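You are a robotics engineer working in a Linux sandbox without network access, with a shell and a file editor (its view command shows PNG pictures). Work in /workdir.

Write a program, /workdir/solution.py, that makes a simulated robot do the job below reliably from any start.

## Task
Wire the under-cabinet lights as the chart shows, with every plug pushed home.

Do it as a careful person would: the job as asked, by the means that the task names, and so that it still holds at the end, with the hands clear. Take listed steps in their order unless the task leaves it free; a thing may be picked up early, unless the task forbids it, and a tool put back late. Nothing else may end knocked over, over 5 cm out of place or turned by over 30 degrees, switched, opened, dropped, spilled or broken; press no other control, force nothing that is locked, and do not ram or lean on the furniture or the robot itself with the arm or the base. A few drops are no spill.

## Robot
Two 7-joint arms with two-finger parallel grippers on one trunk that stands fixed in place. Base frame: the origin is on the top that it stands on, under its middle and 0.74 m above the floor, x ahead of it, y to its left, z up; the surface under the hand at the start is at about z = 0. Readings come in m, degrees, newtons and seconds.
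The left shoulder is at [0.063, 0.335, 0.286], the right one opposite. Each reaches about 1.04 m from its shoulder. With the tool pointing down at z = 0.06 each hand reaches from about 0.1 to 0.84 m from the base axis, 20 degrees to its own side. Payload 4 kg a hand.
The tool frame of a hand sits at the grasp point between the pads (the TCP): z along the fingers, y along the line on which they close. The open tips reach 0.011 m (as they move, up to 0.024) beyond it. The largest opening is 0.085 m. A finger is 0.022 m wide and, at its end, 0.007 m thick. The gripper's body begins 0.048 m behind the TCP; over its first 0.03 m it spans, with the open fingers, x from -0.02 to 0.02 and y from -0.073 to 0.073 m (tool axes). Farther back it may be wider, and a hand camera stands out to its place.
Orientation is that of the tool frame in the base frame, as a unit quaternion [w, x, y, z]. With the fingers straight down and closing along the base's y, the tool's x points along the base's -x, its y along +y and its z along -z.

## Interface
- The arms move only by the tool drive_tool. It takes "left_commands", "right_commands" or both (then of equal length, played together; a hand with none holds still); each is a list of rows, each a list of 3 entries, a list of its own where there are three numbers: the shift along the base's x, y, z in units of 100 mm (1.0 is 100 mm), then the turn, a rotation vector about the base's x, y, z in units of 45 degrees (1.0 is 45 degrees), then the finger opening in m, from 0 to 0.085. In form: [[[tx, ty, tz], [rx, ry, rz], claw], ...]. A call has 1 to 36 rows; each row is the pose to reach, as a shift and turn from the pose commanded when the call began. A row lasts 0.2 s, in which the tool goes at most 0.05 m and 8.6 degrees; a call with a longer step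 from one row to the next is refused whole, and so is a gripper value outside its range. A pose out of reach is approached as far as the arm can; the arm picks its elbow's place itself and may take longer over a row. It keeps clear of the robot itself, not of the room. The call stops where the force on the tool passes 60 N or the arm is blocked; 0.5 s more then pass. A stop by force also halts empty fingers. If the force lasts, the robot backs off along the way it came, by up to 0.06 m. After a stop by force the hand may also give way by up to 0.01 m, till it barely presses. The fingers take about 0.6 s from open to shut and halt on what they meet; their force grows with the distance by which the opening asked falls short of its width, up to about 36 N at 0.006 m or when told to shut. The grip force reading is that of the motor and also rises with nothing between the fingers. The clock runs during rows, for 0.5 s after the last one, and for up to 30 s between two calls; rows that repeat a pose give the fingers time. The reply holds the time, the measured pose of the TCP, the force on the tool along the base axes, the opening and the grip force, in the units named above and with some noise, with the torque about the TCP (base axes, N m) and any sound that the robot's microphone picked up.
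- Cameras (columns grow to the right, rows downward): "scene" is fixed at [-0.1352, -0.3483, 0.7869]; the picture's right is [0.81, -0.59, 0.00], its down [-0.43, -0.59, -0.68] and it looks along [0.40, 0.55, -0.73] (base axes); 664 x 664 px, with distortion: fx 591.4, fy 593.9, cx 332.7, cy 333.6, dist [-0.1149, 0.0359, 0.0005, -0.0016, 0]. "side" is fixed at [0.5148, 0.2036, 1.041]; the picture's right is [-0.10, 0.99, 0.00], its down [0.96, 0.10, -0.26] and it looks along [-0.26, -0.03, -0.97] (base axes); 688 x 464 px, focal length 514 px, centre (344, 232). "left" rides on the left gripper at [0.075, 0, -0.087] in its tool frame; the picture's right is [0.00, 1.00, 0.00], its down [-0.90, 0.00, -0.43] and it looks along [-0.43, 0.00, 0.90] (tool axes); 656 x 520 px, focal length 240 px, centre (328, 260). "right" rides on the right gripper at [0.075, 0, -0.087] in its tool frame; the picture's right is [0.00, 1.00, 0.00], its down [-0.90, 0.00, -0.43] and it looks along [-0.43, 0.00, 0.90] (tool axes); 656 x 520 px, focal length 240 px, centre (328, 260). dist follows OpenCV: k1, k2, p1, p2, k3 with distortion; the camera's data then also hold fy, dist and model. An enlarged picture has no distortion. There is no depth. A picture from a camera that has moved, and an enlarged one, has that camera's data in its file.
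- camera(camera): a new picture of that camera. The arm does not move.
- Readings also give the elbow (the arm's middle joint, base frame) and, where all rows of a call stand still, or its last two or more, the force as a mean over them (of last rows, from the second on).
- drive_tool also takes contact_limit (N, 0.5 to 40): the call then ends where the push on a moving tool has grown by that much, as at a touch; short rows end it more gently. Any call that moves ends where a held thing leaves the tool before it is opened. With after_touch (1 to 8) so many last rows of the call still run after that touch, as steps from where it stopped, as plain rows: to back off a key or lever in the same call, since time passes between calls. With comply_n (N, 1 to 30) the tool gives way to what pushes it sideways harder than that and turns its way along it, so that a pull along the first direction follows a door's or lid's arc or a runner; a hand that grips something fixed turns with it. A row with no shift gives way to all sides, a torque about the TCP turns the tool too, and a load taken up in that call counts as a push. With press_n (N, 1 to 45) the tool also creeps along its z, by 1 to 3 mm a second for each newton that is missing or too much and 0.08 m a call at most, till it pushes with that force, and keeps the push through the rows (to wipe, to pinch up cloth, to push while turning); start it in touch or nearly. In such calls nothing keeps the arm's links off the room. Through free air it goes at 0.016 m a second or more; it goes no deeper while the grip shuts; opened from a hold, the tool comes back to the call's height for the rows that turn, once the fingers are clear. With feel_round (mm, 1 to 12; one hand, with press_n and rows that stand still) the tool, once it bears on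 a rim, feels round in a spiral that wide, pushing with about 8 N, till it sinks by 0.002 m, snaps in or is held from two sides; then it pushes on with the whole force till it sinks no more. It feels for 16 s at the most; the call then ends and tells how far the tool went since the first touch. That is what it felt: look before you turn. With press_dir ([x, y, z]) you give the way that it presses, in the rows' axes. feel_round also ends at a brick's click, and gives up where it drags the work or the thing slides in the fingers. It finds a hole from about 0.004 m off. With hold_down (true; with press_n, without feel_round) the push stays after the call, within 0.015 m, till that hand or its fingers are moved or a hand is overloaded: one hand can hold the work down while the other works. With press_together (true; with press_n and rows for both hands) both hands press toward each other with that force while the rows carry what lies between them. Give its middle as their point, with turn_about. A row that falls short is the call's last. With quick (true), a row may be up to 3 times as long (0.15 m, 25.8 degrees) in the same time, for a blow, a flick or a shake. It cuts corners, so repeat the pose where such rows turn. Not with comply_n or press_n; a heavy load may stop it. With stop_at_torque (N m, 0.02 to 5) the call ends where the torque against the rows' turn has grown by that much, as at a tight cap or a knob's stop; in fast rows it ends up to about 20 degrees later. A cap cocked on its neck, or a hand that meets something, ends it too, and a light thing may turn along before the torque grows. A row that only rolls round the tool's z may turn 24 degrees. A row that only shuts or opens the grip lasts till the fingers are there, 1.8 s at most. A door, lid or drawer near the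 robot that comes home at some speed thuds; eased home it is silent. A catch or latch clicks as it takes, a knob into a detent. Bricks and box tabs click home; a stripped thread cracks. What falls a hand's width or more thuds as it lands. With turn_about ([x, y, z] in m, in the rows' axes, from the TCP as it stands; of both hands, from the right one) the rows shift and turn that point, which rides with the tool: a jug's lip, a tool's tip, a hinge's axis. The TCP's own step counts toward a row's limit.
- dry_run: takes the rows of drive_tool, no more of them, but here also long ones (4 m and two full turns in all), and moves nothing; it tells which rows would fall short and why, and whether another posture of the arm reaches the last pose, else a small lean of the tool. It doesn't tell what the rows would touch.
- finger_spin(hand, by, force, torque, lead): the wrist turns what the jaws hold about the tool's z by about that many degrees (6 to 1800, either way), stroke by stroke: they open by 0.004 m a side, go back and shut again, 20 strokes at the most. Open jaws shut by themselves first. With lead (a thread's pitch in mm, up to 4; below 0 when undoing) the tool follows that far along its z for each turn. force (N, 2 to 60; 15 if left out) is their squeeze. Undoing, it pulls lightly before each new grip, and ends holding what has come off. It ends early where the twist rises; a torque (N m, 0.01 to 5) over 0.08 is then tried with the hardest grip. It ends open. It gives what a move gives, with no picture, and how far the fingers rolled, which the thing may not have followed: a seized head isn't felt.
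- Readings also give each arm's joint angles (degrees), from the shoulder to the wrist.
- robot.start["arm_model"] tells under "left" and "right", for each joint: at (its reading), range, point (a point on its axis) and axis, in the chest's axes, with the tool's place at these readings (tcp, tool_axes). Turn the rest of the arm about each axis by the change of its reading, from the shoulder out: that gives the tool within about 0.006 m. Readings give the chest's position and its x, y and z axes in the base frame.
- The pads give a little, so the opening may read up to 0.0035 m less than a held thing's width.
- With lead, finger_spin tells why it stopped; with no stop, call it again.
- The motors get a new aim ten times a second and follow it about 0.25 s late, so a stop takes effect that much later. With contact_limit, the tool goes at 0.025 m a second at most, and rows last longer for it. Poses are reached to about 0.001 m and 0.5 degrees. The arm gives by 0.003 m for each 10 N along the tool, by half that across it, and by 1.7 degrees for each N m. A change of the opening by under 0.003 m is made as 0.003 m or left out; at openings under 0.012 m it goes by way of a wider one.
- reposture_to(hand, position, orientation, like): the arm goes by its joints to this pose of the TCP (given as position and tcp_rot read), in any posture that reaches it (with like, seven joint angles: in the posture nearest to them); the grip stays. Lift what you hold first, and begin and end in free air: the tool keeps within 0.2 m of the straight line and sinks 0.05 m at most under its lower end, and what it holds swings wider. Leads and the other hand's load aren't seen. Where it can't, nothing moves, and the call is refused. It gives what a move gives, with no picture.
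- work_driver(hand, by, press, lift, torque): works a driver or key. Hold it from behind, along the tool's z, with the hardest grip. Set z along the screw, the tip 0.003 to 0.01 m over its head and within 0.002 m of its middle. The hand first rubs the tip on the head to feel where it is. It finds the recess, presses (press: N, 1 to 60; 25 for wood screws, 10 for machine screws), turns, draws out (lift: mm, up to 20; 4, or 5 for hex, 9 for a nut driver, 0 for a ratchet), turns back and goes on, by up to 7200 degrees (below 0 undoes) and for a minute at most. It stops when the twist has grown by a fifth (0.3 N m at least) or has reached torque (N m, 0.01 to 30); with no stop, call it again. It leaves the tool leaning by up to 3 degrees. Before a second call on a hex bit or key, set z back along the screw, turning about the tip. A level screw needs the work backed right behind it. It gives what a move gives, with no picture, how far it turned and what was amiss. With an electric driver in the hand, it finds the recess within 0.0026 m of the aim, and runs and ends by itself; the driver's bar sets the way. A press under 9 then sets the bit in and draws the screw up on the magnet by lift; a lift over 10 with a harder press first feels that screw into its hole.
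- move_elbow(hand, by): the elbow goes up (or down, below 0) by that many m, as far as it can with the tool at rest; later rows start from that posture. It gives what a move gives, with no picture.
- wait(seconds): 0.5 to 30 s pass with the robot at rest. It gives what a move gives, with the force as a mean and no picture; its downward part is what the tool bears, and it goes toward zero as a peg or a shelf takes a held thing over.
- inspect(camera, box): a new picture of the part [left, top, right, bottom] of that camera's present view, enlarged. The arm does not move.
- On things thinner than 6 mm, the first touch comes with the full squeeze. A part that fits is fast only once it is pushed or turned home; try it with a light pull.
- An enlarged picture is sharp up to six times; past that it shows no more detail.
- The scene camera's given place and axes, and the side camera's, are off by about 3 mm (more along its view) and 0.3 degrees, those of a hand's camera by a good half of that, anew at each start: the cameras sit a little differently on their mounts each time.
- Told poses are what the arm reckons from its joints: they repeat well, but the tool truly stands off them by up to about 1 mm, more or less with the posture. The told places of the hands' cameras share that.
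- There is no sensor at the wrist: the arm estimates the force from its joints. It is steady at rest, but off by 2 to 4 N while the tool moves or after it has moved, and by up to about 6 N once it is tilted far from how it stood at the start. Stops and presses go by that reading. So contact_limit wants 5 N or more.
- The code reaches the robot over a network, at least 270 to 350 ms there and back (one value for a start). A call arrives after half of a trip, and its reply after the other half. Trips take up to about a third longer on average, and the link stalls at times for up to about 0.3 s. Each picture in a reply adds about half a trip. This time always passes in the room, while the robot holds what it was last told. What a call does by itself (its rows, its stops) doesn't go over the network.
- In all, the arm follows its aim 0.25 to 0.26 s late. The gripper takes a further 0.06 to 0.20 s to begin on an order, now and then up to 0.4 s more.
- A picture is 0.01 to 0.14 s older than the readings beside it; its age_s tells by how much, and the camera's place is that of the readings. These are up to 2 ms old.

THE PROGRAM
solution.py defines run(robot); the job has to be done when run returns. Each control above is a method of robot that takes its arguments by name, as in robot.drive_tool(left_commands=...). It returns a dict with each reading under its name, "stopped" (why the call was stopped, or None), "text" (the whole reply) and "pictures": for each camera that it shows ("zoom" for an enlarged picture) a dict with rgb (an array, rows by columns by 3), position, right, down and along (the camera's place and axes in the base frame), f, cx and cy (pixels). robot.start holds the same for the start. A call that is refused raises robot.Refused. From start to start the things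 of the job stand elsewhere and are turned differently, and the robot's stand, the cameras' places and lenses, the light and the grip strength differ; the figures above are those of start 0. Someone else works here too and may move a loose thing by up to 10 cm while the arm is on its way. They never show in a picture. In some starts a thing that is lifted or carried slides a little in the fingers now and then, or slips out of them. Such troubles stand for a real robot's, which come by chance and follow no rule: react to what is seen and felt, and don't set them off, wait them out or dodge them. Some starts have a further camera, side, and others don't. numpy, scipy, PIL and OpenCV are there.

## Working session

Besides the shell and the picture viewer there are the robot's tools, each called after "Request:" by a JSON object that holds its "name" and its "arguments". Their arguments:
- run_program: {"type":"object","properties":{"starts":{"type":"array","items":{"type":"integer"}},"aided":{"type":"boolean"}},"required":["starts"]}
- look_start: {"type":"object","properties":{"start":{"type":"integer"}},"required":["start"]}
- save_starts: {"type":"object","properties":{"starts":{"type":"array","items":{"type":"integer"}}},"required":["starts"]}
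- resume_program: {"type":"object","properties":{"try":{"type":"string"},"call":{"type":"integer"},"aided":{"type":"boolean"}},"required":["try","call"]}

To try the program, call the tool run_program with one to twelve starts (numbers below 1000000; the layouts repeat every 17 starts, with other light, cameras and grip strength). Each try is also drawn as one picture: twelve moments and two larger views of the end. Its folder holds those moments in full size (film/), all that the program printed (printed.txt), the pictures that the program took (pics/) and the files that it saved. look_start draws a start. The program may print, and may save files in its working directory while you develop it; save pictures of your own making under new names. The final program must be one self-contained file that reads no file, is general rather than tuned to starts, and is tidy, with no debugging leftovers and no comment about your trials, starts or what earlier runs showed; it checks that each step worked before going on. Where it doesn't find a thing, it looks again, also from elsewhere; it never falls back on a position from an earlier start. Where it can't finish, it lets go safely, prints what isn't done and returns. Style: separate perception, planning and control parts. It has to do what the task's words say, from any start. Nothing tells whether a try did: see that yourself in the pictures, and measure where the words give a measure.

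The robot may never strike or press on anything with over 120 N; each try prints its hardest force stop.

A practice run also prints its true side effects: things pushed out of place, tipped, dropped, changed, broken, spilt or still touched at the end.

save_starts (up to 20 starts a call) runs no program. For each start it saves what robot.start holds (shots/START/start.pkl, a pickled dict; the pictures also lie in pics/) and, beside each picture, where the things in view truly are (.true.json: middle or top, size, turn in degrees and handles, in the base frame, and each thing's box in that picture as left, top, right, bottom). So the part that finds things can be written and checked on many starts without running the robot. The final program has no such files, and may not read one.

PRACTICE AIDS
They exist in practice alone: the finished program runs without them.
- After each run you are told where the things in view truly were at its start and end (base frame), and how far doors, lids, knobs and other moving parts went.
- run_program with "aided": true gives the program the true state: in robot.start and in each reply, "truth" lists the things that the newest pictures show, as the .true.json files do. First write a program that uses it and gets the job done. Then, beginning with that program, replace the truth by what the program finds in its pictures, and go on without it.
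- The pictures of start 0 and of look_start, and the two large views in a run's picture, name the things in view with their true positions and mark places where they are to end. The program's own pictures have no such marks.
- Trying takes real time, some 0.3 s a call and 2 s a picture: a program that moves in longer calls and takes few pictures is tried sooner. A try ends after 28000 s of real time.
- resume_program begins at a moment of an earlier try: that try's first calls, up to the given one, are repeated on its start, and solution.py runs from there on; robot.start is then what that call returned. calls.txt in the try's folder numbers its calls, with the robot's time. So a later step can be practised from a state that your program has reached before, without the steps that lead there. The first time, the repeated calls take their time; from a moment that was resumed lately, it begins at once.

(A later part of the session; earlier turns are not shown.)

```bash
cd /workdir; cat src/60_plan.py
```

```text
# =============================================================================
# Planning: what an arm can do
# =============================================================================

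TRANSIT_HEIGHT = 0.10
CARRY_RISE = 0.03
HOVER = 0.06
EASY_TWIST = 140
CHANGE_OF_HANDS = 1.0


class ArmModel:
    """An arm as shoulder, elbow and wrist, for judging how well it can follow a path."""

    def __init__(self, model, chest):
        points = np.array(model["point"])
        self.foot = chest.point(points[0])[:2]
        self.shoulder = chest.point(points[1])
        self.upper = np.linalg.norm(points[3] - points[1])
        self.fore = np.linalg.norm(points[5] - points[3])
        self.hand = np.linalg.norm(np.array(model["tcp"]) - points[5])
        self.twist_sign = np.sign(np.dot(model["axis"][6], model["tool_axes"][2]))
        self.board = None
        self.other_hand = None

    def wrist(self, pose):
        return pose.origin - self.hand * pose.axes[:, 2]

    def _posture(self, wrists, axes, swing):
        """The elbows, the wrist's hinges, its bends and its twists, with the elbow swung so far from its top."""
        reach = np.linalg.norm(wrists - self.shoulder, axis=1, keepdims=True)
        line, swing = (wrists - self.shoulder) / reach, np.radians(swing)[:, None]
        run = (self.upper ** 2 + reach ** 2 - self.fore ** 2) / (2 * reach)
        rise = unit(UP - line * line[:, 2:]) * np.sqrt(np.maximum(self.upper ** 2 - run ** 2, 0))
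        elbows = self.shoulder + line * run + rise * np.cos(swing) + np.cross(rise, line) * np.sin(swing)
        forearm, across, along = unit(wrists - elbows), axes[:, :, 1], axes[:, :, 2]
        hinges = np.cross(along, forearm)
        bends = np.arccos(np.clip(np.sum(forearm * along, axis=1), -1, 1))
        twists = np.arctan2(np.sum(np.cross(hinges, across) * along, axis=1), np.sum(hinges * across, axis=1))
        return elbows, hinges, np.degrees(bends), np.degrees(np.unwrap(twists))

    def _can_relieve(self, wrists, axes, twists):
        """Whether swinging the elbow, short of the board's back, keeps the wrist off the end of its twist."""
        elbows = self._posture(wrists, axes, np.sign(twists) * np.clip(np.abs(twists) - EASY_TWIST, 0, 80))[0]
        if self.board.local(elbows)[:, 0].max() > max(0.2, self.board.local(self.shoulder)[0] + 0.035):
            return False
        relief = np.abs(wrap(self._posture(wrists, axes, np.sign(twists) * 70)[3] - twists))
        return np.all(np.abs(twists) - np.minimum(relief, 48) < 171)

    def strain(self, poses, twist_now=None):
        """Zero for an easy path, growing toward the joints' ends, infinite beyond them.

        With twist_now the arm stands at the first pose; without, its wrist may be wound either way.
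        """
        axes = np.array([pose.axes for pose in poses])
        wrists = np.array([pose.origin for pose in poses]) - self.hand * axes[:, :, 2]
        ahead = slice(0 if twist_now is None else min(2, len(poses) - 1), None)
        reach = np.linalg.norm(wrists[ahead] - self.shoulder, axis=1)
        slack = self.upper + self.fore - reach.max()
        if slack < 0.006 or reach.min() < 0.255:
            return np.inf
        _, hinges, bends, twists = self._posture(wrists, axes, np.zeros(len(poses)))
        anchor = (twists.max() + twists.min()) / 2 if twist_now is None else twists[0] - twist_now
        twists -= 360 * np.round(anchor / 360)
        wrists, axes, hinges, bends, twists = (values[ahead] for values in (wrists, axes, hinges, bends, twists))
        bent_back = np.sum(hinges * unit(np.cross(wrists - self.shoulder, UP)), axis=1) < -0.05
        if bends.max() > 113 or bends.min() < 6 or bent_back.any() or not self._can_relieve(wrists, axes, twists):
            return np.inf
        apart = np.linalg.norm(wrists[:, :2] - self.other_hand[:2], axis=1).min()
        return float(beyond(0.035 - slack, 0.02) + beyond(0.30 - reach.min(), 0.03) + beyond(0.32 - apart, 0.04)
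                     + beyond(25 - bends.min(), 10) + beyond(bends.max() - 103, 8)
                     + beyond(np.abs(twists).max() - EASY_TWIST, 40))

    def sweep(self, start, end, spin=0.0, step=0.04):
        """Poses from start to end that keep the wrist over a straight line."""
        path = interpolate(start, end, step, spin)
        first, last = self.wrist(start), self.wrist(end)
        for share, pose in zip(np.arange(1, len(path) + 1) / len(path), path):
            pose.origin[:2] += (first + share * (last - first) - self.wrist(pose))[:2]
        return path

    def route(self, start, end, spin=0.0):
        """Up to a free height, across, and down to the end."""
        above_start = start.at_height(max(start.origin[2], TRANSIT_HEIGHT))
        above_end = end.at_height(max(end.origin[2], TRANSIT_HEIGHT))
        path = interpolate(start, above_start, 0.04) if start.origin[2] < TRANSIT_HEIGHT - 0.005 else []
        path += self.sweep(above_start, above_end, spin)
        return path + (interpolate(above_end, end, 0.03) if end.origin[2] < TRANSIT_HEIGHT else [])


def plan_route(arm, start, twist, goal, then=()):
    """(cost, poses) of the easiest way through free air to the goal: direct, or by a stop in easy reach."""
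    def rated(route):
        return arm.strain([start, *route, *then], twist) + 0.02 * len(route), route

    options = [rated(arm.route(start, goal, spin)) for spin in (0, 360, -360)]
    if min(cost for cost, _ in options) > arm.strain([goal, *then]) + 3:
        between = (start.origin + goal.origin) / 2 - arm.shoulder
        azimuth = np.degrees(np.arctan2(between[1], between[0]))
        for radius, heading in itertools.product((0.35, 0.5), (tool_angles(start)[0], tool_angles(goal)[0])):
            stop = tool_frame((arm.shoulder + radius * turn(azimuth)[:, 0]) * [1, 1, 0] + 0.2 * UP, heading)
            if arm.board.local(stop.origin)[0] < 0.03:
                options += [rated(arm.route(start, stop, first) + arm.route(stop, goal, second))
                            for first, second in ((0, 0), (360, 0), (-360, 0), (0, 360), (0, -360))]
    return min(options, key=lambda option: option[0])


def park_place(arm):
    """A place high up and out to the arm's own side, or as far round as the board allows."""
    limit = max(0.1, arm.board.local(arm.shoulder)[0] - 0.03)
    places = [(arm.shoulder + 0.27 * turn(azimuth)[:, 0]) * [1, 1, 0] + 0.34 * UP
              for azimuth in np.sign(arm.shoulder[1]) * np.arange(55.0, -60.0, -5.0)]
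    return next((place for place in places if arm.board.local(place)[0] <= limit), places[0])


def park_pose(arm, start, twist):
    poses = [tool_frame(park_place(arm), tool_angles(start)[0] + swing) for swing in range(-150, 181, 30)]
    return min(poses, key=lambda pose: plan_route(arm, start, twist, pose)[0] + 3 * arm.strain([pose]))


def rest_pose(arm, start):
    """An easy pose near the start, from which a way to most places is open."""
    toward = unit((start.origin - arm.shoulder) * [1, 1, 0])
    place = arm.board.local(arm.shoulder + 0.45 * toward)
    return tool_frame(arm.board.point([min(place[0], -0.05), place[1], 0.2]), tool_angles(start)[0])


def plan_look(arms, working, board, place, pitch, leeway):
    """The hand and pose for a picture from that place (board axes), or from about `leeway` to its side."""
    options = []
    for (side, arm), share, roll in itertools.product(arms.items(), np.linspace(-3, 3, 19), (0, 22, -22)):
        if roll * share <= 0:
            pose = board @ tool_frame(place + np.array([0.0, share * leeway, 0.0]), 0.0, roll, pitch)
            cost = 2 * arm.strain([pose]) + share ** 2 + (roll / 22) ** 2
            options.append((cost + CHANGE_OF_HANDS * (side != working), side, pose))
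    return min(options, key=lambda option: option[0])[1:]


def socket_groups(names):
    """These sockets, in groups that one picture can show."""
    groups = []
    for name in sorted(names, key=SOCKETS.get):
        if not groups or SOCKETS[name] - SOCKETS[groups[-1][0]] > 0.13:
            groups.append([])
        groups[-1].append(name)
    return groups


def calibration_poses(arm, board):
    """Sockets, the easiest first, with poses from which a hand's camera sees them from different sides."""
    def poses_for(name):
        return [frame(board.point(socket_place(name)), board.heading + swing) @ tool_frame([-back, 0.0, height])
                for swing, back, height in ((-30, 0.035, 0.05), (0, 0.02, 0.13), (0, 0.055, 0.04), (30, 0.035, 0.05))]

    names = sorted(SOCKETS, key=lambda name: arm.strain(poses_for(name)) - len(neighbours(name)))
    return [(name, poses_for(name)) for name in names]


def neighbours(socket):
    return [name for name, y in SOCKETS.items() if 0 < abs(y - SOCKETS[socket]) < 0.045]


def clears_board(tool, board, taken):
    """Whether the nearly shut gripper keeps off the board and the plugs in the taken sockets."""
    outline = [(0.011, 0.018, 0.024), (0.011, 0.018, 0.005), (0.012, 0.03, -0.015), (0.02, 0.05, -0.035),
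               (0.022, 0.066, -0.05), (0.045, 0.045, -0.08)]
    points = [(x * i, y * j, z) for x, y, z in outline for i in (-1, 0, 1) for j in (-1, -0.5, 0, 0.5, 1)]
    depth, side, height = board.local(tool.point([*points, (0.095, 0.025, -0.075), (0.095, -0.025, -0.075)])).T
    along = (side > BOARD_RIGHT - 0.01) & (side < BOARD_LEFT + 0.01)
    hits = along & ((depth > BOARD_FRONT - 0.003) & (height < BOARD_TOP + 0.004) | (depth > -0.003) & (height < 0.062))
    among_plugs = (depth > -PLUG_TAIL - 0.008) & (height < SOCKET_HEIGHT + 0.012)
    for socket in taken:
        hits |= among_plugs & (np.abs(side - SOCKETS[socket]) < 0.011)
    return not hits.any()


# =============================================================================
# Planning: taking a plug to its socket
# =============================================================================

def backed(tool, distance):
    return tool.shifted(-distance * tool.axes[:, 2])


def pinch_pose(point, heading, pitch, roll, clearance, opening):
    """The tool pose with the pads about a point, as deep as the table allows."""
    lean, tip = np.radians([pitch, roll])
    corner = FINGER_HALF_WIDTH * abs(np.sin(lean)) + (opening / 2 + FINGER_THICKNESS) * abs(np.sin(tip))
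    depth = min((point[2] - clearance - corner) / (np.cos(lean) * np.cos(tip)), 0.0045)
    return backed(tool_frame(point, heading, roll, pitch), FINGER_REACH - depth)


def plug_grasp(plug, pitch, roll, clearance):
    """The tool pose that takes a plug by its body, with the fingers clear of its front."""
    lean = np.radians(pitch)
    back = 0.0040 + FINGER_HALF_WIDTH / np.cos(lean) + 0.012 * max(-np.tan(lean), 0.0)
    heading, _, own_pitch = turn_angles(plug.axes)
    return pinch_pose(plug.point([-back, 0, 0]), heading, pitch + own_pitch, roll, clearance, PLUG_OPENING)


def hold_of(grasp, plug):
    """The plug's pose in the tool's axes once the pads have centred and squared it."""
    hold = grasp.inverse() @ plug
    along = unit(hold.axes[:, 0] * [1, 0, 1])
    across = np.array([0.0, 1.0, 0.0])
    return Frame(hold.origin * [1, 0, 1], np.column_stack([along, across, np.cross(along, across)]))


def seat_pose(board, socket, roll=0.0):
    return board @ frame(socket_place(socket), 0.0, roll)


def before_seat(seat, hold, distance):
    """The tool pose that holds the plug's body this far before the socket."""
    return seat @ frame([-distance, 0, 0]) @ hold.inverse()


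def fingers_lead(hold):
    """How far the fingers stand out past the front of the plug's body, at the height of the housings."""
    corners = box_corners((-FINGER_HALF_WIDTH, FINGER_HALF_WIDTH), (0.0,), (FINGER_REACH - 0.022, FINGER_REACH))
    return hold.local(corners)[:, 0].max()


def carry_path(arm, start, end, step=0.03):
    height = max(start.origin[2], end.origin[2]) + CARRY_RISE
    lifted, arrived = start.at_height(height), end.at_height(height)
    return interpolate(start, lifted, step) + arm.sweep(lifted, arrived, step=step) + interpolate(arrived, end, step)


def stand_off(pitch, seat_roll):
    """How far before its socket a held plug shows against the table rather than the board."""
    return 0.06 + 0.0011 * max(pitch, 0) + 0.0004 * abs(seat_roll)


@dataclass
class Situation:
    """What a step is planned from: `taken` are the filled sockets, `pinched` the spots already tried."""
    arms: dict
    working: str
    table: TableMap
    taken: list
    pinched: list


@dataclass
class Transfer:
    """How one hand takes a plug (pitch, roll) and offers it to a socket (seat_roll)."""
    side: str
    plug: Plug
    socket: str
    pitch: float
    roll: float
    seat_roll: float
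    cost: float = 0.0

    def grasp(self, clearance=LOW_TIPS):
        return plug_grasp(self.plug.pose, self.pitch, self.roll, clearance)

    def seat(self, board):
        return seat_pose(board, self.socket, self.seat_roll)

    def offer(self, board, hold):
        return before_seat(self.seat(board), hold, stand_off(self.pitch, self.seat_roll))

    def path(self, arm, board):
        grasp = self.grasp()
        hold = hold_of(grasp, self.plug.pose)
        return [backed(grasp, HOVER), grasp, *carry_path(arm, grasp, self.offer(board, hold), 0.08),
                before_seat(self.seat(board), hold, -0.004)]


def transfers(now, plug, socket):
    """All ways to take that plug to the socket."""
    board = now.table.board
    seat_rolls = (0, 10, -10, 20, -20) + (() if neighbours(socket) else (28, -28, 34, -34, 39, -39))
    for (side, arm), pitch in itertools.product(now.arms.items(), (0, 8, -8, 15, -15, 22, 30)):
        grasps = {roll: plug_grasp(plug.pose, pitch, roll, LOW_TIPS) for roll in (0, 8, -8)}
        roll = min(grasps, key=lambda roll: arm.strain([grasps[roll]]) + (roll / 5) ** 2)
        if np.isinf(arm.strain([grasps[roll]])) or not clears_board(grasps[roll], board, now.taken):
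            continue
        hold = hold_of(grasps[roll], plug.pose)

        def seating_cost(seat_roll):
            seat, gaps = seat_pose(board, socket, seat_roll), (stand_off(pitch, seat_roll), -0.004)
            return arm.strain([before_seat(seat, hold, gap) for gap in gaps]) + (seat_roll / 25) ** 2

        transfer = Transfer(side, plug, socket, pitch, roll, min(seat_rolls, key=seating_cost))
        transfer.cost = (arm.strain(transfer.path(arm, board)) + (pitch / 14) ** 2 + (roll / 5) ** 2
                         + (transfer.seat_roll / 25) ** 2 + CHANGE_OF_HANDS * (side != now.working))
        if np.isfinite(transfer.cost):
            yield transfer


def is_free(table, plug):
    return plug.mishaps < 2 and finger_room(table, plug) is not None


def plan_transfer(now, options):
    """The easiest transfer of the most fitting of these plugs that the fingers can get at, or None."""
    ways = []
    for plug, socket, cost in options:
        if is_free(now.table, plug):
            cost += 3 * plug.mishaps + (finger_room(now.table, plug) > LOW_TIPS)
            ways += [(cost + 0.15 * way.cost, way) for way in transfers(now, plug, socket)]
    return min(ways, key=lambda entry: entry[0])[1] if ways else None


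# =============================================================================
# Planning: bringing a plug to where a transfer is open
# =============================================================================

def lying_costs(now, plug, socket, middles, forwards):
    """How badly the plug would lie with its middle and its pin's way at each of these."""
    table, board = now.table, now.table.board
    room = ndimage.distance_transform_edt(table.clutter(plug, plug.cord) == 0) * table.CELL
    spines = middles[:, None] + forwards[:, None] * np.array([-0.015, 0.0, 0.015])[:, None] + table.HEIGHT * UP
    reach = np.min([np.linalg.norm(middles[:, :2] - arm.shoulder[:2], axis=1) for arm in now.arms.values()], axis=0)
    return (beyond(0.032 - table.at(room, spines, 0.02).min(axis=1), 0.006) + beyond(reach - 0.64, 0.03)
            + 5 * (1 - table.at(table.seen.astype(np.float32), spines).mean(axis=1)) + off_limits(board, middles)
            + beyond(np.linalg.norm(middles - board.point([-0.1, SOCKETS[socket], 0.0]), axis=1), 0.3)
            + 0.7 * (1 - forwards @ board.axes[:, 0]))


def off_limits(board, points):
    """A cost for lying too near the board or the table's edge."""
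    depths = board.local(points)[:, 0]
    return beyond(depths + 0.085, 0.01) + beyond(-0.255 - depths, 0.015)


@dataclass
class Relay:
    """One hand takes a plug, from behind or (flip) from its front, and lays its middle down at the goal."""
    side: str
    plug: Plug
    flip: float
    pitch: float
    goal: Frame

    def grasp(self, clearance=LOW_TIPS):
        return pinch_pose(self.plug.middle, self.plug.pose.heading + self.flip, self.pitch, 0.0, clearance,
                          PLUG_OPENING)

    def release(self, grasp):
        lying = frame(self.plug.middle * [1, 1, 0], self.plug.pose.heading)
        return (self.goal @ lying.inverse() @ grasp).shifted(0.003 * UP)

    def path(self, arm, board):
        grasp = self.grasp()
        return [backed(grasp, HOVER), grasp, *carry_path(arm, grasp, self.release(grasp), 0.08)]


def plan_relay(now, plug, socket):
    """The easiest way to lay a free plug down facing the board, such that a transfer can follow, or None."""
    board = now.table.board
    goals = [board @ frame([depth, side, 0.0], heading) for depth in np.arange(-0.22, -0.08, 0.03)
             for side in np.arange(-0.36, 0.4, 0.03) for heading in (0, 30, -30)]
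    middles, forwards = np.array([goal.origin for goal in goals]), np.array([goal.axes[:, 0] for goal in goals])
    costs = lying_costs(now, plug, socket, middles, forwards) + np.linalg.norm(middles - plug.middle, axis=1) / 0.15
    if plug.mate is not None and plug.mate.socket:
        costs += beyond(np.linalg.norm(middles - plug.mate.tail, axis=1) - 0.6 * CORD_LENGTH, 0.01)
    for choice in np.argsort(costs)[:8]:
        laid = replace(plug, pose=goals[choice] @ frame([BODY_LENGTH / 2, 0.0, BODY_HALF]))
        relays = []
        for (side, arm), flip, pitch in itertools.product(now.arms.items(), (0, 180), (0, 15, -15, 30, -30)):
            relay = Relay(side, plug, flip, pitch, goals[choice])
            if all(clears_board(pose, board, now.taken) for pose in (relay.grasp(), relay.release(relay.grasp()))):
                cost = arm.strain(relay.path(arm, board)) + (pitch / 14) ** 2 + CHANGE_OF_HANDS * (side != now.working)
                relays += [(cost, relay)] if np.isfinite(cost) else []
        if relays and any(transfers(now, laid, socket)):
            return min(relays, key=lambda entry: entry[0])[1]
    return None


@dataclass
class Tug:
    """One hand pinches a cord at a point (with that heading and pitch) and drags it by shift."""
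    side: str
    colour: str
    point: np.ndarray
    heading: float
    pitch: float
    opening: float
    cost: float
    shift: np.ndarray = None

    def pinch(self, clearance=0.001):
        return pinch_pose(self.point, self.heading, self.pitch, 0.0, clearance, self.opening)

    def path(self):
        lifted = self.pinch().shifted(0.016 * UP)
        return [backed(self.pinch(), HOVER), self.pinch(), lifted, lifted.shifted(self.shift)]


def pinches(now, plug):
    """(index, tug) for the best pinch at each point of the plug's cord that lies bare."""
    table, cord, mate = now.table, plug.cord, plug.mate
    clutter = table.clutter(cord=cord)
    last = len(cord) - (28 if mate is not None and mate.socket else 6)
    for index in range(5, last, 3):
        point, (dx, dy, _) = cord[index], cord[index - 2] - cord[index + 2]
        along = np.degrees(np.arctan2(dy, dx))
        if table.at(table.layers[plug.colour], cord[index - 2:index + 3]).mean() < 0.4:
            continue
        if any(np.linalg.norm(point - spot) < 0.018 for spot in now.pinched):
            continue
        options = []
        for skew, opening in ((0, 0.016), (20, 0.022), (-20, 0.022), (38, 0.028), (-38, 0.028)):
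            reach = opening / 2 + FINGER_THICKNESS + 0.002
            footprint = frame(point, along + skew).point(patch((-0.014, 0.014), (-reach, reach), 0.0))
            crowd = table.at(clutter, footprint).sum()
            for (side, arm), flip, pitch in itertools.product(now.arms.items(), (0, 180), (0, 20, -20, -35, -48)):
                cost = (crowd / 10 + (skew / 22) ** 2 + (pitch / 28) ** 2 + index / 15
                        + CHANGE_OF_HANDS * (side != now.working))
                options.append(Tug(side, plug.colour, point, along + skew + flip, pitch, opening, cost))
        best, lowest = None, np.inf
        for tug in sorted(options, key=lambda tug: tug.cost):
            if tug.cost < lowest:
                pinch = tug.pinch()
                tug.cost += now.arms[tug.side].strain([backed(pinch, HOVER), pinch])
                if tug.cost < lowest and clears_board(pinch, table.board, now.taken):
                    best, lowest = tug, tug.cost
        if best is not None:
            yield index, best


def trail(chain, shifts):
    """Where the points of a chain end when its first one is dragged by each of the shifts."""
    links = np.linalg.norm(np.diff(chain, axis=0), axis=1)
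    points = np.repeat(chain[None], len(shifts), axis=0)
    for share in np.linspace(0, 1, 31)[1:]:
        points[:, 0] = chain[0] + share * shifts
        for k, link in enumerate(links):
            points[:, k + 1] = points[:, k] + link * unit(points[:, k + 1] - points[:, k])
    return points


def plan_tug(now, plug, socket):
    """The pull on its cord that leaves the plug lying free and in easy reach, or None."""
    board = now.table.board
    shifts = np.array([length * turn(heading)[:, 0] for heading in range(0, 360, 15)
                       for length in (0.05, 0.07, 0.09, 0.12, 0.15, 0.19, 0.24, 0.3)])
    tugs = []
    for index, tug in sorted(pinches(now, plug), key=lambda entry: entry[1].cost)[:10]:
        chain = np.array([*plug.cord[index:0:-3], plug.tail, plug.middle]) * [1, 1, 0]
        ends = trail(chain, shifts)
        middles, drops = ends[:, -1], ends[:, 0]
        costs = (tug.cost + lying_costs(now, plug, socket, middles, unit(middles - ends[:, -2]))
                 + off_limits(board, drops) + np.linalg.norm(shifts, axis=1) / 0.15
                 + beyond(0.035 - np.linalg.norm(middles - chain[-1], axis=1), 0.005))
        if plug.mate is not None and plug.mate.socket:
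            spare = np.linalg.norm(np.diff(plug.cord[index:], axis=0), axis=1).sum() - 0.035
            costs[np.linalg.norm(drops - plug.mate.tail, axis=1) > spare] = np.inf
        for choice in np.argsort(costs)[:12]:
            option = replace(tug, shift=shifts[choice], cost=costs[choice])
            option.cost += now.arms[tug.side].strain(option.path())
            if np.isfinite(option.cost) and clears_board(option.pinch().shifted(option.shift), board, now.taken):
                tugs.append(option)
    return min(tugs, key=lambda tug: tug.cost, default=None)


# =============================================================================
# Planning: the next step
# =============================================================================

def hidden_mate(plug):
    """A stand-in for the plug that must be at the far end of this one's cord. It can only be pulled at."""
    dx, dy, _ = plug.cord[-1] - plug.cord[-3]
    pose = frame(plug.cord[-1], np.degrees(np.arctan2(dy, dx))) @ frame([PLUG_TAIL, 0.0, 0.0])
    return Plug(plug.colour, pose, mate=plug, cord=plug.cord[::-1], mishaps=2)


def next_plugs(link, links, loose, seated, board, bold):
    """(plug, socket, cost) for each plug that may go into a socket of this link next.

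    With `bold`, a lead will do of which only one plug shows.
    """
    def place_of(*plugs):
        return np.mean([board.local(plug.middle)[1] for plug in plugs])

    empty = [end for end in link.ends if end not in seated]
    if len(empty) == 1:
        first = next(seated[end] for end in link.ends if end in seated)
        if first.mate in loose:
            return [(first.mate, empty[0], 0.0)]
        return [(hidden_mate(first), empty[0], 0.0)] if bold else []
    own = [plug for plug in loose if plug.colour == link.colour]
    leads = [(plug, plug.mate) for plug in own if plug.mate in loose and place_of(plug) > place_of(plug.mate)]
    if not leads:
        return [(plug, end, abs(place_of(plug) - SOCKETS[end]) / 0.1)
                for plug in own for end in empty if bold and plug.mate is None]
    rank = sum(other.colour == link.colour and other.place > link.place and not set(other.ends) & set(seated)
               for other in links)
    lead = sorted(leads, key=lambda lead: -place_of(*lead))[min(rank, len(leads) - 1)]
    options = []
    for plug, socket in zip(lead, sorted(link.ends, key=lambda end: -SOCKETS[end])):
        span = np.linalg.norm(board.point(socket_place(socket)) - plug.mate.middle)
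        options.append((plug, socket, beyond(span - 0.2, 0.1) + beyond(0.14 - span, 0.05)))
    return options


def plan_step(now, options, certainty):
    """A transfer where one is open, else a relay, else a tug, else None.

    A plug goes in as a lead's second only if it is that certain to belong to the first.
    """
    sure = [(plug, socket, cost) for plug, socket, cost in options
            if plug.mate is None or not plug.mate.socket or plug.certainty >= certainty]
    relays = (plan_relay(now, plug, socket) for plug, socket, _ in sure if is_free(now.table, plug))
    tugs = (plan_tug(now, plug, socket) for plug, socket, _ in options)
    return (plan_transfer(now, sure) or next(filter(None, relays), None)
            or min(filter(None, tugs), key=lambda tug: tug.cost, default=None))
```

```bash
cd /workdir; cat src/40_leads.py src/50_chart.py
```

```text
# =============================================================================
# Perception: the leads on the table
# =============================================================================

COLOURS = ("black", "white")


@dataclass(eq=False)
class Plug:
    """A plug, loose or in a socket. `doubts` tells how much speaks against each other plug as its mate."""
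    colour: str
    pose: Frame
    socket: str = None
    mate: "Plug" = None
    cord: np.ndarray = None
    doubts: dict = field(default_factory=dict)
    mishaps: int = 0

    @property
    def middle(self):
        return self.pose.point([-BODY_LENGTH / 2, 0.0, 0.0])

    @property
    def tail(self):
        return self.pose.point([-PLUG_TAIL, 0.0, 0.0])

    @property
    def certainty(self):
        return min((doubt for other, doubt in self.doubts.items() if other is not self.mate), default=np.inf)

    def lies_like(self, other):
        return np.linalg.norm(self.middle - other.middle) < 0.014 and angle_between(self.pose, other.pose) < 35


def patch(xs, ys, z, step=0.001):
    """A grid of points on a level rectangle."""
    columns, rows = (int(round((high - low) / step)) + 1 for low, high in (xs, ys))
    return plane_grid(np.array([xs[0], ys[0], z]), np.array([step, 0, 0]), np.array([0, step, 0]), columns, rows)


class TableMap:
    """The table before the board as seen from one place: how white and how black each cell is."""
    CELL, HEIGHT = 0.001, 0.004

    def __init__(self, views, board, pillars, centre=(-0.21, 0.0), reach=(0.24, 0.66)):
        self.views, self.board = views, board
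        self.low = np.array(centre[:2]) - reach
        columns, rows = np.ceil(np.array(reach) / self.CELL).astype(int) * 2
        self.grid = plane_grid(board.point([*self.low, self.HEIGHT]), board.axes[:, 0] * self.CELL,
                               board.axes[:, 1] * self.CELL, columns, rows)
        self.seen = np.zeros((rows, columns), bool)
        self.layers = {colour: np.zeros((rows, columns), np.float32) for colour in COLOURS}
        for view in views:
            self._paint(view, pillars)

    def _paint(self, view, pillars):
        colours, seen = view.sample(self.grid)
        local = view.camera.local(self.grid)
        seen &= local[..., 1] < FINGERS_IN_VIEW * local[..., 2]
        seen &= self.board.local(self.grid)[..., 0] < BOARD_FRONT - 0.002
        sight = self.grid[..., :2] - view.camera.origin[:2]
        for centre, radius in pillars:
            offset = centre - view.camera.origin[:2]
            share = np.clip(sight @ offset / np.maximum(np.sum(sight ** 2, axis=-1), 1e-9), 0, 1)
            seen &= np.linalg.norm(sight * share[..., None] - offset, axis=-1) > radius
        if seen.sum() < 100:
            return
        table = np.median(colours[seen], axis=0)
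        shade = colours / table
        tint = (shade[..., 0] - shade[..., 2]) / (shade[..., 0] + shade[..., 2] + 0.1)
        neutral = max((table[2] - table[0]) / (table[2] + table[0]), 0.1)
        whiteness = np.clip((shade[..., 0] - 1.08) / 0.4, 0, 1) * np.clip(2.5 * tint / neutral - 0.3, 0, 1)
        self.layers["white"][seen] = whiteness[seen]
        self.layers["black"][seen] = np.clip((0.68 - shade[..., 2]) / 0.25, 0, 1)[seen]
        self.seen |= seen

    def cells(self, points):
        """Where points in space show in the map (column, row), parallax included."""
        eye = self.views[0].camera.origin
        flat = eye + (points - eye) * (self.HEIGHT - eye[2]) / (points[..., 2:] - eye[2])
        return (self.board.local(flat)[..., :2] - self.low) / self.CELL

    def points(self, cells, height):
        """The points at that height which show in these cells."""
        eye = self.views[0].camera.origin
        cells = np.asarray(cells, float)
        flat = self.board.point(np.concatenate([self.low + cells * self.CELL,
                                                np.full_like(cells[..., :1], self.HEIGHT)], axis=-1))
        return eye + (flat - eye) * (height - eye[2]) / (self.HEIGHT - eye[2])

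    def read(self, layer, cells, outside=0.0):
        return ndimage.map_coordinates(layer, np.moveaxis(cells, -1, 0)[::-1], order=1, cval=outside)

    def at(self, layer, points, outside=0.0):
        return self.read(layer, self.cells(points), outside)

    def view_of(self, point):
        """The picture that has this point farthest from its borders."""
        return max(self.views, key=lambda view: np.min(view.size / 2 - np.abs(view.project(point) - view.size / 2)))

    def clutter(self, plug=None, cord=None):
        """Which cells hold something other than that plug and that cord."""
        taken = (np.maximum(self.layers["white"], self.layers["black"]) > 0.7).astype(np.uint8)
        if plug is not None:
            half = BODY_HALF + 0.002
            corners = box_corners((-BODY_LENGTH - 0.002, 0.002), (-half, half), (-BODY_HALF, BODY_HALF))
            outline = cv2.convexHull(np.int32(np.round(self.cells(plug.pose.point(corners)))))
            cv2.fillConvexPoly(taken, outline, 0)
            ends = self.cells(plug.pose.point([[PIN_LENGTH - 0.002, 0, 0], [0.002 - PLUG_TAIL, 0, 0]]))
            cv2.polylines(taken, [np.int32(np.round(ends))], False, 0, 11)
        if cord is not None:
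            cv2.polylines(taken, [np.int32(np.round(self.cells(cord)))], False, 0, 9)
        return cv2.morphologyEx(taken, cv2.MORPH_OPEN, np.ones((2, 2), np.uint8)).astype(np.float32)


def plug_patterns(cell):
    """For each heading: a pattern that answers to a whole plug, and one that covers its body."""
    half = int(0.032 / cell)
    row, column = np.mgrid[-2 * half - 0.5:2 * half + 1, -2 * half - 0.5:2 * half + 1] * cell / 2
    zones = [((-0.012, 0.012), (0.0, 0.005), 1.0), ((-0.012, 0.012), (0.011, 0.015), -0.4),
             ((-0.028, -0.014), (0.0, 0.0025), 0.3), ((-0.027, -0.019), (0.007, 0.011), -0.2),
             ((0.026, 0.031), (0.0, 0.004), -0.2), ((0.018, 0.023), (0.005, 0.009), -0.2)]
    for heading in np.arange(0.0, 360.0, 10.0):
        cos, sin = np.cos(np.radians(heading)), np.sin(np.radians(heading))
        x, y = column * cos + row * sin, np.abs(row * cos - column * sin)
        masks = [((x > xs[0]) & (x < xs[1]) & (y >= ys[0]) & (y < ys[1])).astype(np.float32) for xs, ys, _ in zones]
        masks = [cv2.resize(mask, None, fx=0.5, fy=0.5, interpolation=cv2.INTER_AREA) for mask in masks]
        yield heading, sum(mask * (zone[2] / mask.sum()) for mask, zone in zip(masks, zones)), masks[0] / masks[0].sum()


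def plug_merit(table, colour, fit):
    """How well a fit explains the picture: its outline, a cord at its tail, and a bare pin at its front."""
    def shade(layer, xs, half=0.001):
        return table.at(table.layers[layer], fit.pose.point(patch(xs, (-half, half), 0.0))).max(axis=0).mean()

    merit = fit.body_match + fit.end_match + shade(colour, (-0.042, -0.029), 0.002)
    if colour == "black":
        return merit + 0.5 * shade("white", (0.004, 0.008)) - 0.5 * shade("black", (0.005, 0.009), 0.0)
    return merit + 0.5 - 0.7 * shade("white", (0.013, 0.018), 0.002)


def find_loose_plugs(table, colour, seated=()):
    """All plugs of that colour that lie in the map, the clearest first."""
    layer = cv2.resize(table.layers[colour], None, fx=0.5, fy=0.5, interpolation=cv2.INTER_AREA)
    score, headings = np.zeros_like(layer), np.zeros_like(layer)
    for heading, whole, body in plug_patterns(2 * table.CELL):
        answer = cv2.filter2D(layer, -1, whole, borderType=cv2.BORDER_CONSTANT)
        answer *= cv2.filter2D(layer, -1, body, borderType=cv2.BORDER_CONSTANT) > 0.55
        headings[answer > score] = heading
        score = np.maximum(score, answer)
    rows, columns = np.nonzero((score == ndimage.maximum_filter(score, 5)) & (score > 0.5))
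    rated = []
    for index in np.argsort(-score[rows, columns])[:16]:
        row, column = rows[index], columns[index]
        middle = table.points(2 * np.array([column, row]) + 0.5, BODY_HALF)
        edges = EdgeImage(table.view_of(middle), colour, middle)
        for flip in (0, 180):
            guess = frame(middle, table.board.heading + headings[row, column] + flip) @ frame([BODY_LENGTH / 2, 0, 0])
            fit = fit_lying_plug(edges, guess)
            if fit.body_match > 0.45:
                rated.append((plug_merit(table, colour, fit), Plug(colour, fit.pose)))
    plugs = []
    for merit, plug in sorted(rated, key=lambda entry: -entry[0]):
        if merit > 2.0 and not any(overlap(table, plug, other) for other in [*plugs, *seated]):
            plugs.append(plug)
    return plugs


def overlap(table, plug, other):
    """Whether the bodies of two plugs show in the same place."""
    spine = patch((-BODY_LENGTH + 0.004, -0.004), (0.0, 0.0), 0.0, 0.002)[0]
    first, second = table.cells(plug.pose.point(spine)), table.cells(other.pose.point(spine))
    return np.linalg.norm(first[:, None] - second, axis=-1).min() * table.CELL < 0.006


class CordTracer:
    """Follows a cord from a plug through the map, keeping all smooth ways open at crossings."""
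    STEP, BEAM, HOPELESS = 4.0, 500, 120.0
    BENDS = np.radians([0, 4, -4, 8, -8, 13, -13, 19, -19, 27, -27, 36, -36])

    def __init__(self, table, colour):
        self.table = table
        own = table.layers[colour]
        other = table.layers["white" if colour == "black" else "black"]
        likeness = np.clip(cv2.GaussianBlur(own, (0, 0), 1.0) / 0.85, 0, 1)
        covered = cv2.dilate(other, np.ones((3, 3), np.uint8))
        self.toll = np.where(table.seen, 4.0 * (1 - likeness) ** 2 * (1 - 0.85 * covered), 0.5).astype(np.float32)

    def _exit(self, plug):
        """Where and which way the cord leaves a plug in the map, and how much longer its droop makes it look."""
        tail, middle = self.table.cells(plug.tail), self.table.cells(plug.middle)
        foot = self.table.cells(plug.tail * [1, 1, 0] + CORD_RADIUS * UP)
        droop = np.dot(foot - tail, unit(tail - middle)) * self.table.CELL - (plug.tail[2] - CORD_RADIUS) ** 2 / 0.11
        return tail, np.arctan2(*(tail - middle)[::-1]), droop

    def trace(self, plug, others):
        """(cost, the cord's points) for each other plug that the cord may end at, and under None for no end."""
        tail, angle, droop = self._exit(plug)
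        places = tail + np.linspace(-2, 2, 5)[:, None] * [-np.sin(angle), np.cos(angle)]
        angles, bends, costs = np.full(5, angle), np.zeros(5), np.zeros(5)
        history, endings = [(places, np.arange(5))], {}
        exits = [self._exit(other) for other in others]
        stride = self.STEP * self.table.CELL
        for count in range(1, int((CORD_LENGTH + 0.05) / stride)):
            parents = np.repeat(np.arange(len(places)), len(self.BENDS))
            new_bends = np.tile(self.BENDS, len(places))
            angles = angles[parents] + new_bends
            strides = self.STEP * np.column_stack([np.cos(angles), np.sin(angles)])
            places = places[parents] + strides
            tolls = self.table.read(self.toll, np.stack([places, places - strides / 2]), 0.5).mean(axis=0)
            costs = costs[parents] + tolls + (new_bends / 0.3) ** 2 + ((new_bends - bends[parents]) / 0.3) ** 2
            order = np.argsort(costs)
            keys = np.round(np.column_stack([places / 1.5, angles % (2 * np.pi) / 0.14])[order]) @ [1e7, 1e3, 1]
            keep = order[np.sort(np.unique(keys, return_index=True)[1])[:self.BEAM]]
            places, angles, bends, costs = places[keep], angles[keep], new_bends[keep], costs[keep]
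            history.append((places, parents[keep]))
            if count * stride < CORD_LENGTH:
                endings[None] = (costs.min(), count, costs.argmin())
            for other, (end, end_angle, end_droop) in zip(others, exits):
                spread = 0.008 if plug.socket or other.socket else 0.005
                misfit = ((count * stride - droop - end_droop - CORD_LENGTH) / spread) ** 2
                totals = (costs + min(misfit, 12 + 0.1 * misfit, 50) + np.sum((places - end) ** 2, axis=1) / 4
                          + 10 * (1 + np.cos(angles - end_angle)))
                if totals.min() < endings.get(other, (self.HOPELESS,))[0]:
                    endings[other] = (totals.min(), count, totals.argmin())
        return {other: (cost, self._walk_back(history, count, index)) for other, (cost, count, index) in endings.items()}

    def _walk_back(self, history, count, index):
        cells = []
        for places, parents in history[count::-1]:
            cells.append(places[index])
            index = parents[index]
        return self.table.points(np.array(cells[::-1]), CORD_RADIUS)


def pairings(plugs):
    """All ways to pair these plugs off; a plug paired with None has its mate out of sight."""
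    if not plugs:
        yield []
        return
    for mate in [None, *plugs[1:]]:
        for rest in pairings([plug for plug in plugs[1:] if plug is not mate]):
            yield [(plugs[0], mate), *rest]


def pair_off(table, plugs, earlier, expected):
    """Gives each plug its mate and cord, from the cords in the map and from what was known earlier.

    `earlier` maps a plug to its earlier self; `expected` is how many plugs there must be.
    """
    tracer = CordTracer(table, plugs[0].colour)
    traces = {plug: tracer.trace(plug, [other for other in plugs if other is not plug]) for plug in plugs}
    known = {plug: earlier[plug].doubts for plug in plugs if plug in earlier}
    still_there = set(earlier.values())

    def remembered(plug, mate):
        doubts = known.get(plug, {})
        if mate in earlier and earlier[mate] in doubts:
            return doubts[earlier[mate]]
        return min((doubt for other, doubt in doubts.items() if other not in still_there), default=0.0)

    def cost(plug, mate):
        if mate is None:
            seen = min(traces[plug][None][0], 40) + (15 if len(plugs) != expected else 60)
        else:
            seen = min(traces[a].get(b, (tracer.HOPELESS,))[0] for a, b in ((plug, mate), (mate, plug)))
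        return seen + 0.2 * min(remembered(plug, mate), 80)

    costs = {(plug, mate): cost(plug, mate) for plug in plugs for mate in [None, *plugs] if mate is not plug}
    totals = {}
    for pairing in pairings(plugs):
        pairs = pairing + [(mate, plug) for plug, mate in pairing if mate is not None]
        total = sum(costs[pair] for pair in pairs)
        for pair in pairs:
            totals[pair] = min(total, totals.get(pair, np.inf))
    best = min(totals.values())
    for plug in plugs:
        plug.doubts = {mate: total - best for (one, mate), total in totals.items() if one is plug}
        plug.mate = min(plug.doubts, key=plug.doubts.get)
        forward, backward = traces[plug].get(plug.mate), traces.get(plug.mate, {}).get(plug)
        plug.cord = forward[1] if forward else backward[1][::-1] if backward else traces[plug][None][1]


def find_leads(table, colour, before, seated, expected):
    """The loose plugs of a colour, paired off among themselves and with the seated ones that lack a seated mate."""
    loose = find_loose_plugs(table, colour, seated)[:expected + 2]
    waiting = [plug for plug in seated if plug.colour == colour and not (plug.mate and plug.mate.socket)]
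    earlier = {plug: plug for plug in waiting}
    for plug, old in itertools.product(loose, before):
        if old.colour == colour and plug.lies_like(old) and plug not in earlier and old not in earlier.values():
            earlier[plug], plug.mishaps = old, old.mishaps
    if loose or waiting:
        pair_off(table, loose + waiting, earlier, expected + len(waiting))
    return loose


def finger_room(table, plug):
    """How high the fingertips must stay to take a loose plug, or None where it is covered or hemmed in."""
    clutter = table.clutter(plug)
    bulky = cv2.morphologyEx(clutter, cv2.MORPH_OPEN, cv2.getStructuringElement(cv2.MORPH_ELLIPSE, (7, 7)))
    ground = frame(plug.pose.origin * [1, 1, 0], plug.pose.heading)

    def area(layer, xs, ys, z=TableMap.HEIGHT):
        return np.array([table.at(layer, ground.point(patch(xs, ys, z) * [1, side, 1])).sum() for side in (1, -1)])

    other = table.layers["white" if plug.colour == "black" else "black"]
    if area(other, (-0.025, -0.003), (0.0, 0.004), 2 * BODY_HALF).sum() > 18:
        return None
    if area(bulky, (-0.027, -0.003), (0.008, 0.018)).max() > 10 or area(clutter, (-0.028, -0.001), (0.008, 0.012)).min() > 4:
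        return None
    return HIGH_TIPS if area(clutter, (-0.029, -0.001), (0.008, 0.019)).max() > 3 else LOW_TIPS


def find_cord(table, colour, point, heading):
    """The point of the cord that runs by near the given one, or None."""
    across = frame(point, heading)
    strip = patch((-0.003, 0.003), (-0.012, 0.012), 0.0)
    profile = ndimage.uniform_filter1d(table.at(table.layers[colour], across.point(strip)).mean(axis=1), 3)
    best = np.argmax(profile - 15 * np.abs(strip[:, 0, 1]))
    return across.point([0.0, strip[best, 0, 1], 0.0]) if profile[best] > 0.45 else None


# =============================================================================
# Perception: the chart
# =============================================================================

CHART_WORDS = sorted({word for name in SOCKETS for word in name.split()} | {"BLACK", "WHITE", ">"})
PRINT_CELL, FAINTEST_PRINT = 0.0009, 0.02
LETTER_WIDTHS = {"I": 0.4, "123>": 0.83, "LT": 0.89, "EPSVY": 0.97, "GO": 1.13, "M": 1.21, "W": 1.37}  # in heights


@dataclass(frozen=True)
class Link:
    """One line of the chart: a lead of that colour between two sockets."""
    colour: str
    ends: tuple

    @property
    def place(self):
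        return np.mean([SOCKETS[end] for end in self.ends])

    def __str__(self):
        return f"{self.colour} lead from {self.ends[0]} to {self.ends[1]}"


def chart_face(board):
    """The plane of the chart's face: x to the right as one reads, y down its slope."""
    right, down = -board.axes[:, 1], -board.axes @ unit(np.array(CHART_SLOPE))
    return Frame(board.point([CHART_FOOT, 0.0, 0.0]), np.column_stack([right, down, np.cross(right, down)]))


def chart_ink(view, board):
    """How dark the print is on the lower part of the chart, seen square on and with its lines level."""
    face = chart_face(board)
    grid = plane_grid(face.point([-0.36, -0.19, 0.0]), face.axes[:, 0] * PRINT_CELL, face.axes[:, 1] * PRINT_CELL,
                      int(0.72 / PRINT_CELL), int(0.23 / PRINT_CELL))
    grey = cv2.GaussianBlur(view.sample(grid)[0].mean(axis=-1), (0, 0), 0.8)
    paper = cv2.morphologyEx(grey, cv2.MORPH_CLOSE, np.ones((int(0.009 / PRINT_CELL),) * 2, np.uint8))
    ink = (paper - grey) / (paper + 30)
    sheared = (cv2.warpAffine(ink, np.float32([[1, 0, 0], [slope, 1, -slope * ink.shape[1] / 2]]), ink.shape[::-1])
               for slope in np.linspace(-0.08, 0.08, 41))
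    return max(sheared, key=lambda ink: np.sum(np.abs(np.diff(ink, axis=1)).sum(axis=1) ** 2))


def printed(word, height=60):
    """The word in a plain typeface, with blank paper round it."""
    pictures = []
    for letter in word:
        drawn = np.zeros((100, 100), np.uint8)
        face = cv2.FONT_HERSHEY_COMPLEX if letter.isdigit() else cv2.FONT_HERSHEY_SIMPLEX
        cv2.putText(drawn, letter, (10, 75), face, 2.4, 255, 9)
        left, top, columns, rows = cv2.boundingRect(drawn)
        glyph = np.float32(drawn[top:top + rows, left:left + columns])
        width = next((width for letters, width in LETTER_WIDTHS.items() if letter in letters), 1.05)
        pictures.append(np.pad(cv2.resize(glyph, (round((width - 0.17) * height), height)), ((0, 0), (5, 5))))
    return np.pad(np.hstack(pictures), ((12, 12), (16, 16)))


def strokes(ink):
    """The ink without what runs on evenly along the line."""
    return ink - 0.85 * ndimage.uniform_filter1d(ink, int(0.02 / PRINT_CELL), axis=1, mode="constant")


def find_words(ink):
    """(row, column, word) for the middle of each of the chart's words that shows in the ink."""
    ink, sightings = strokes(ink), []
    sizes, stretches = np.arange(0.0105, 0.0155, 0.0008), np.linspace(0.95, 1.05, 5)
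    for word, size, stretch in itertools.product(CHART_WORDS, sizes, stretches):
        scale = size / PRINT_CELL / 60
        pattern = cv2.resize(printed(word), None, fx=scale * stretch, fy=scale, interpolation=cv2.INTER_AREA)
        pattern = strokes(cv2.GaussianBlur(pattern, (0, 0), 1.0))
        height, width = pattern.shape
        score = cv2.matchTemplate(ink, pattern, cv2.TM_CCOEFF_NORMED) + 0.04 * min(len(word), 5)
        for row, column in zip(*np.nonzero((score > 0.65) & (score == cv2.dilate(score, np.ones((5, 5)))))):
            if ink[row:row + height, column:column + width].std() > FAINTEST_PRINT:
                sightings.append((score[row, column], row + height / 2, column + width / 2,
                                  width / 2 - 0.2 * height, word))
    kept = []
    for _, row, column, half, word in sorted(sightings, reverse=True):
        if all(abs(row - other[0]) * PRINT_CELL > 0.012 or abs(column - other[1]) > half + other[2] for other in kept):
            kept.append((row, column, half, word))
    return sorted((row, column, word) for row, column, _, word in kept)


def read_chart(view, board):
    """The links that the chart lists, or None unless they read so that each socket is named once."""
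    words, names, links = find_words(chart_ink(view, board)), "|".join(SOCKETS), []
    for line_row, _, _ in words:
        line = sorted((column, word) for row, column, word in words if abs(row - line_row) * PRINT_CELL < 0.007)
        match = re.search(f"(BLACK|WHITE) ({names}) > ({names})", " ".join(word for _, word in line))
        link = Link(match[1].lower(), (match[2], match[3])) if match else None
        if link is not None and link not in links:
            links.append(link)
    return links if sorted(end for link in links for end in link.ends) == sorted(SOCKETS) else None
```

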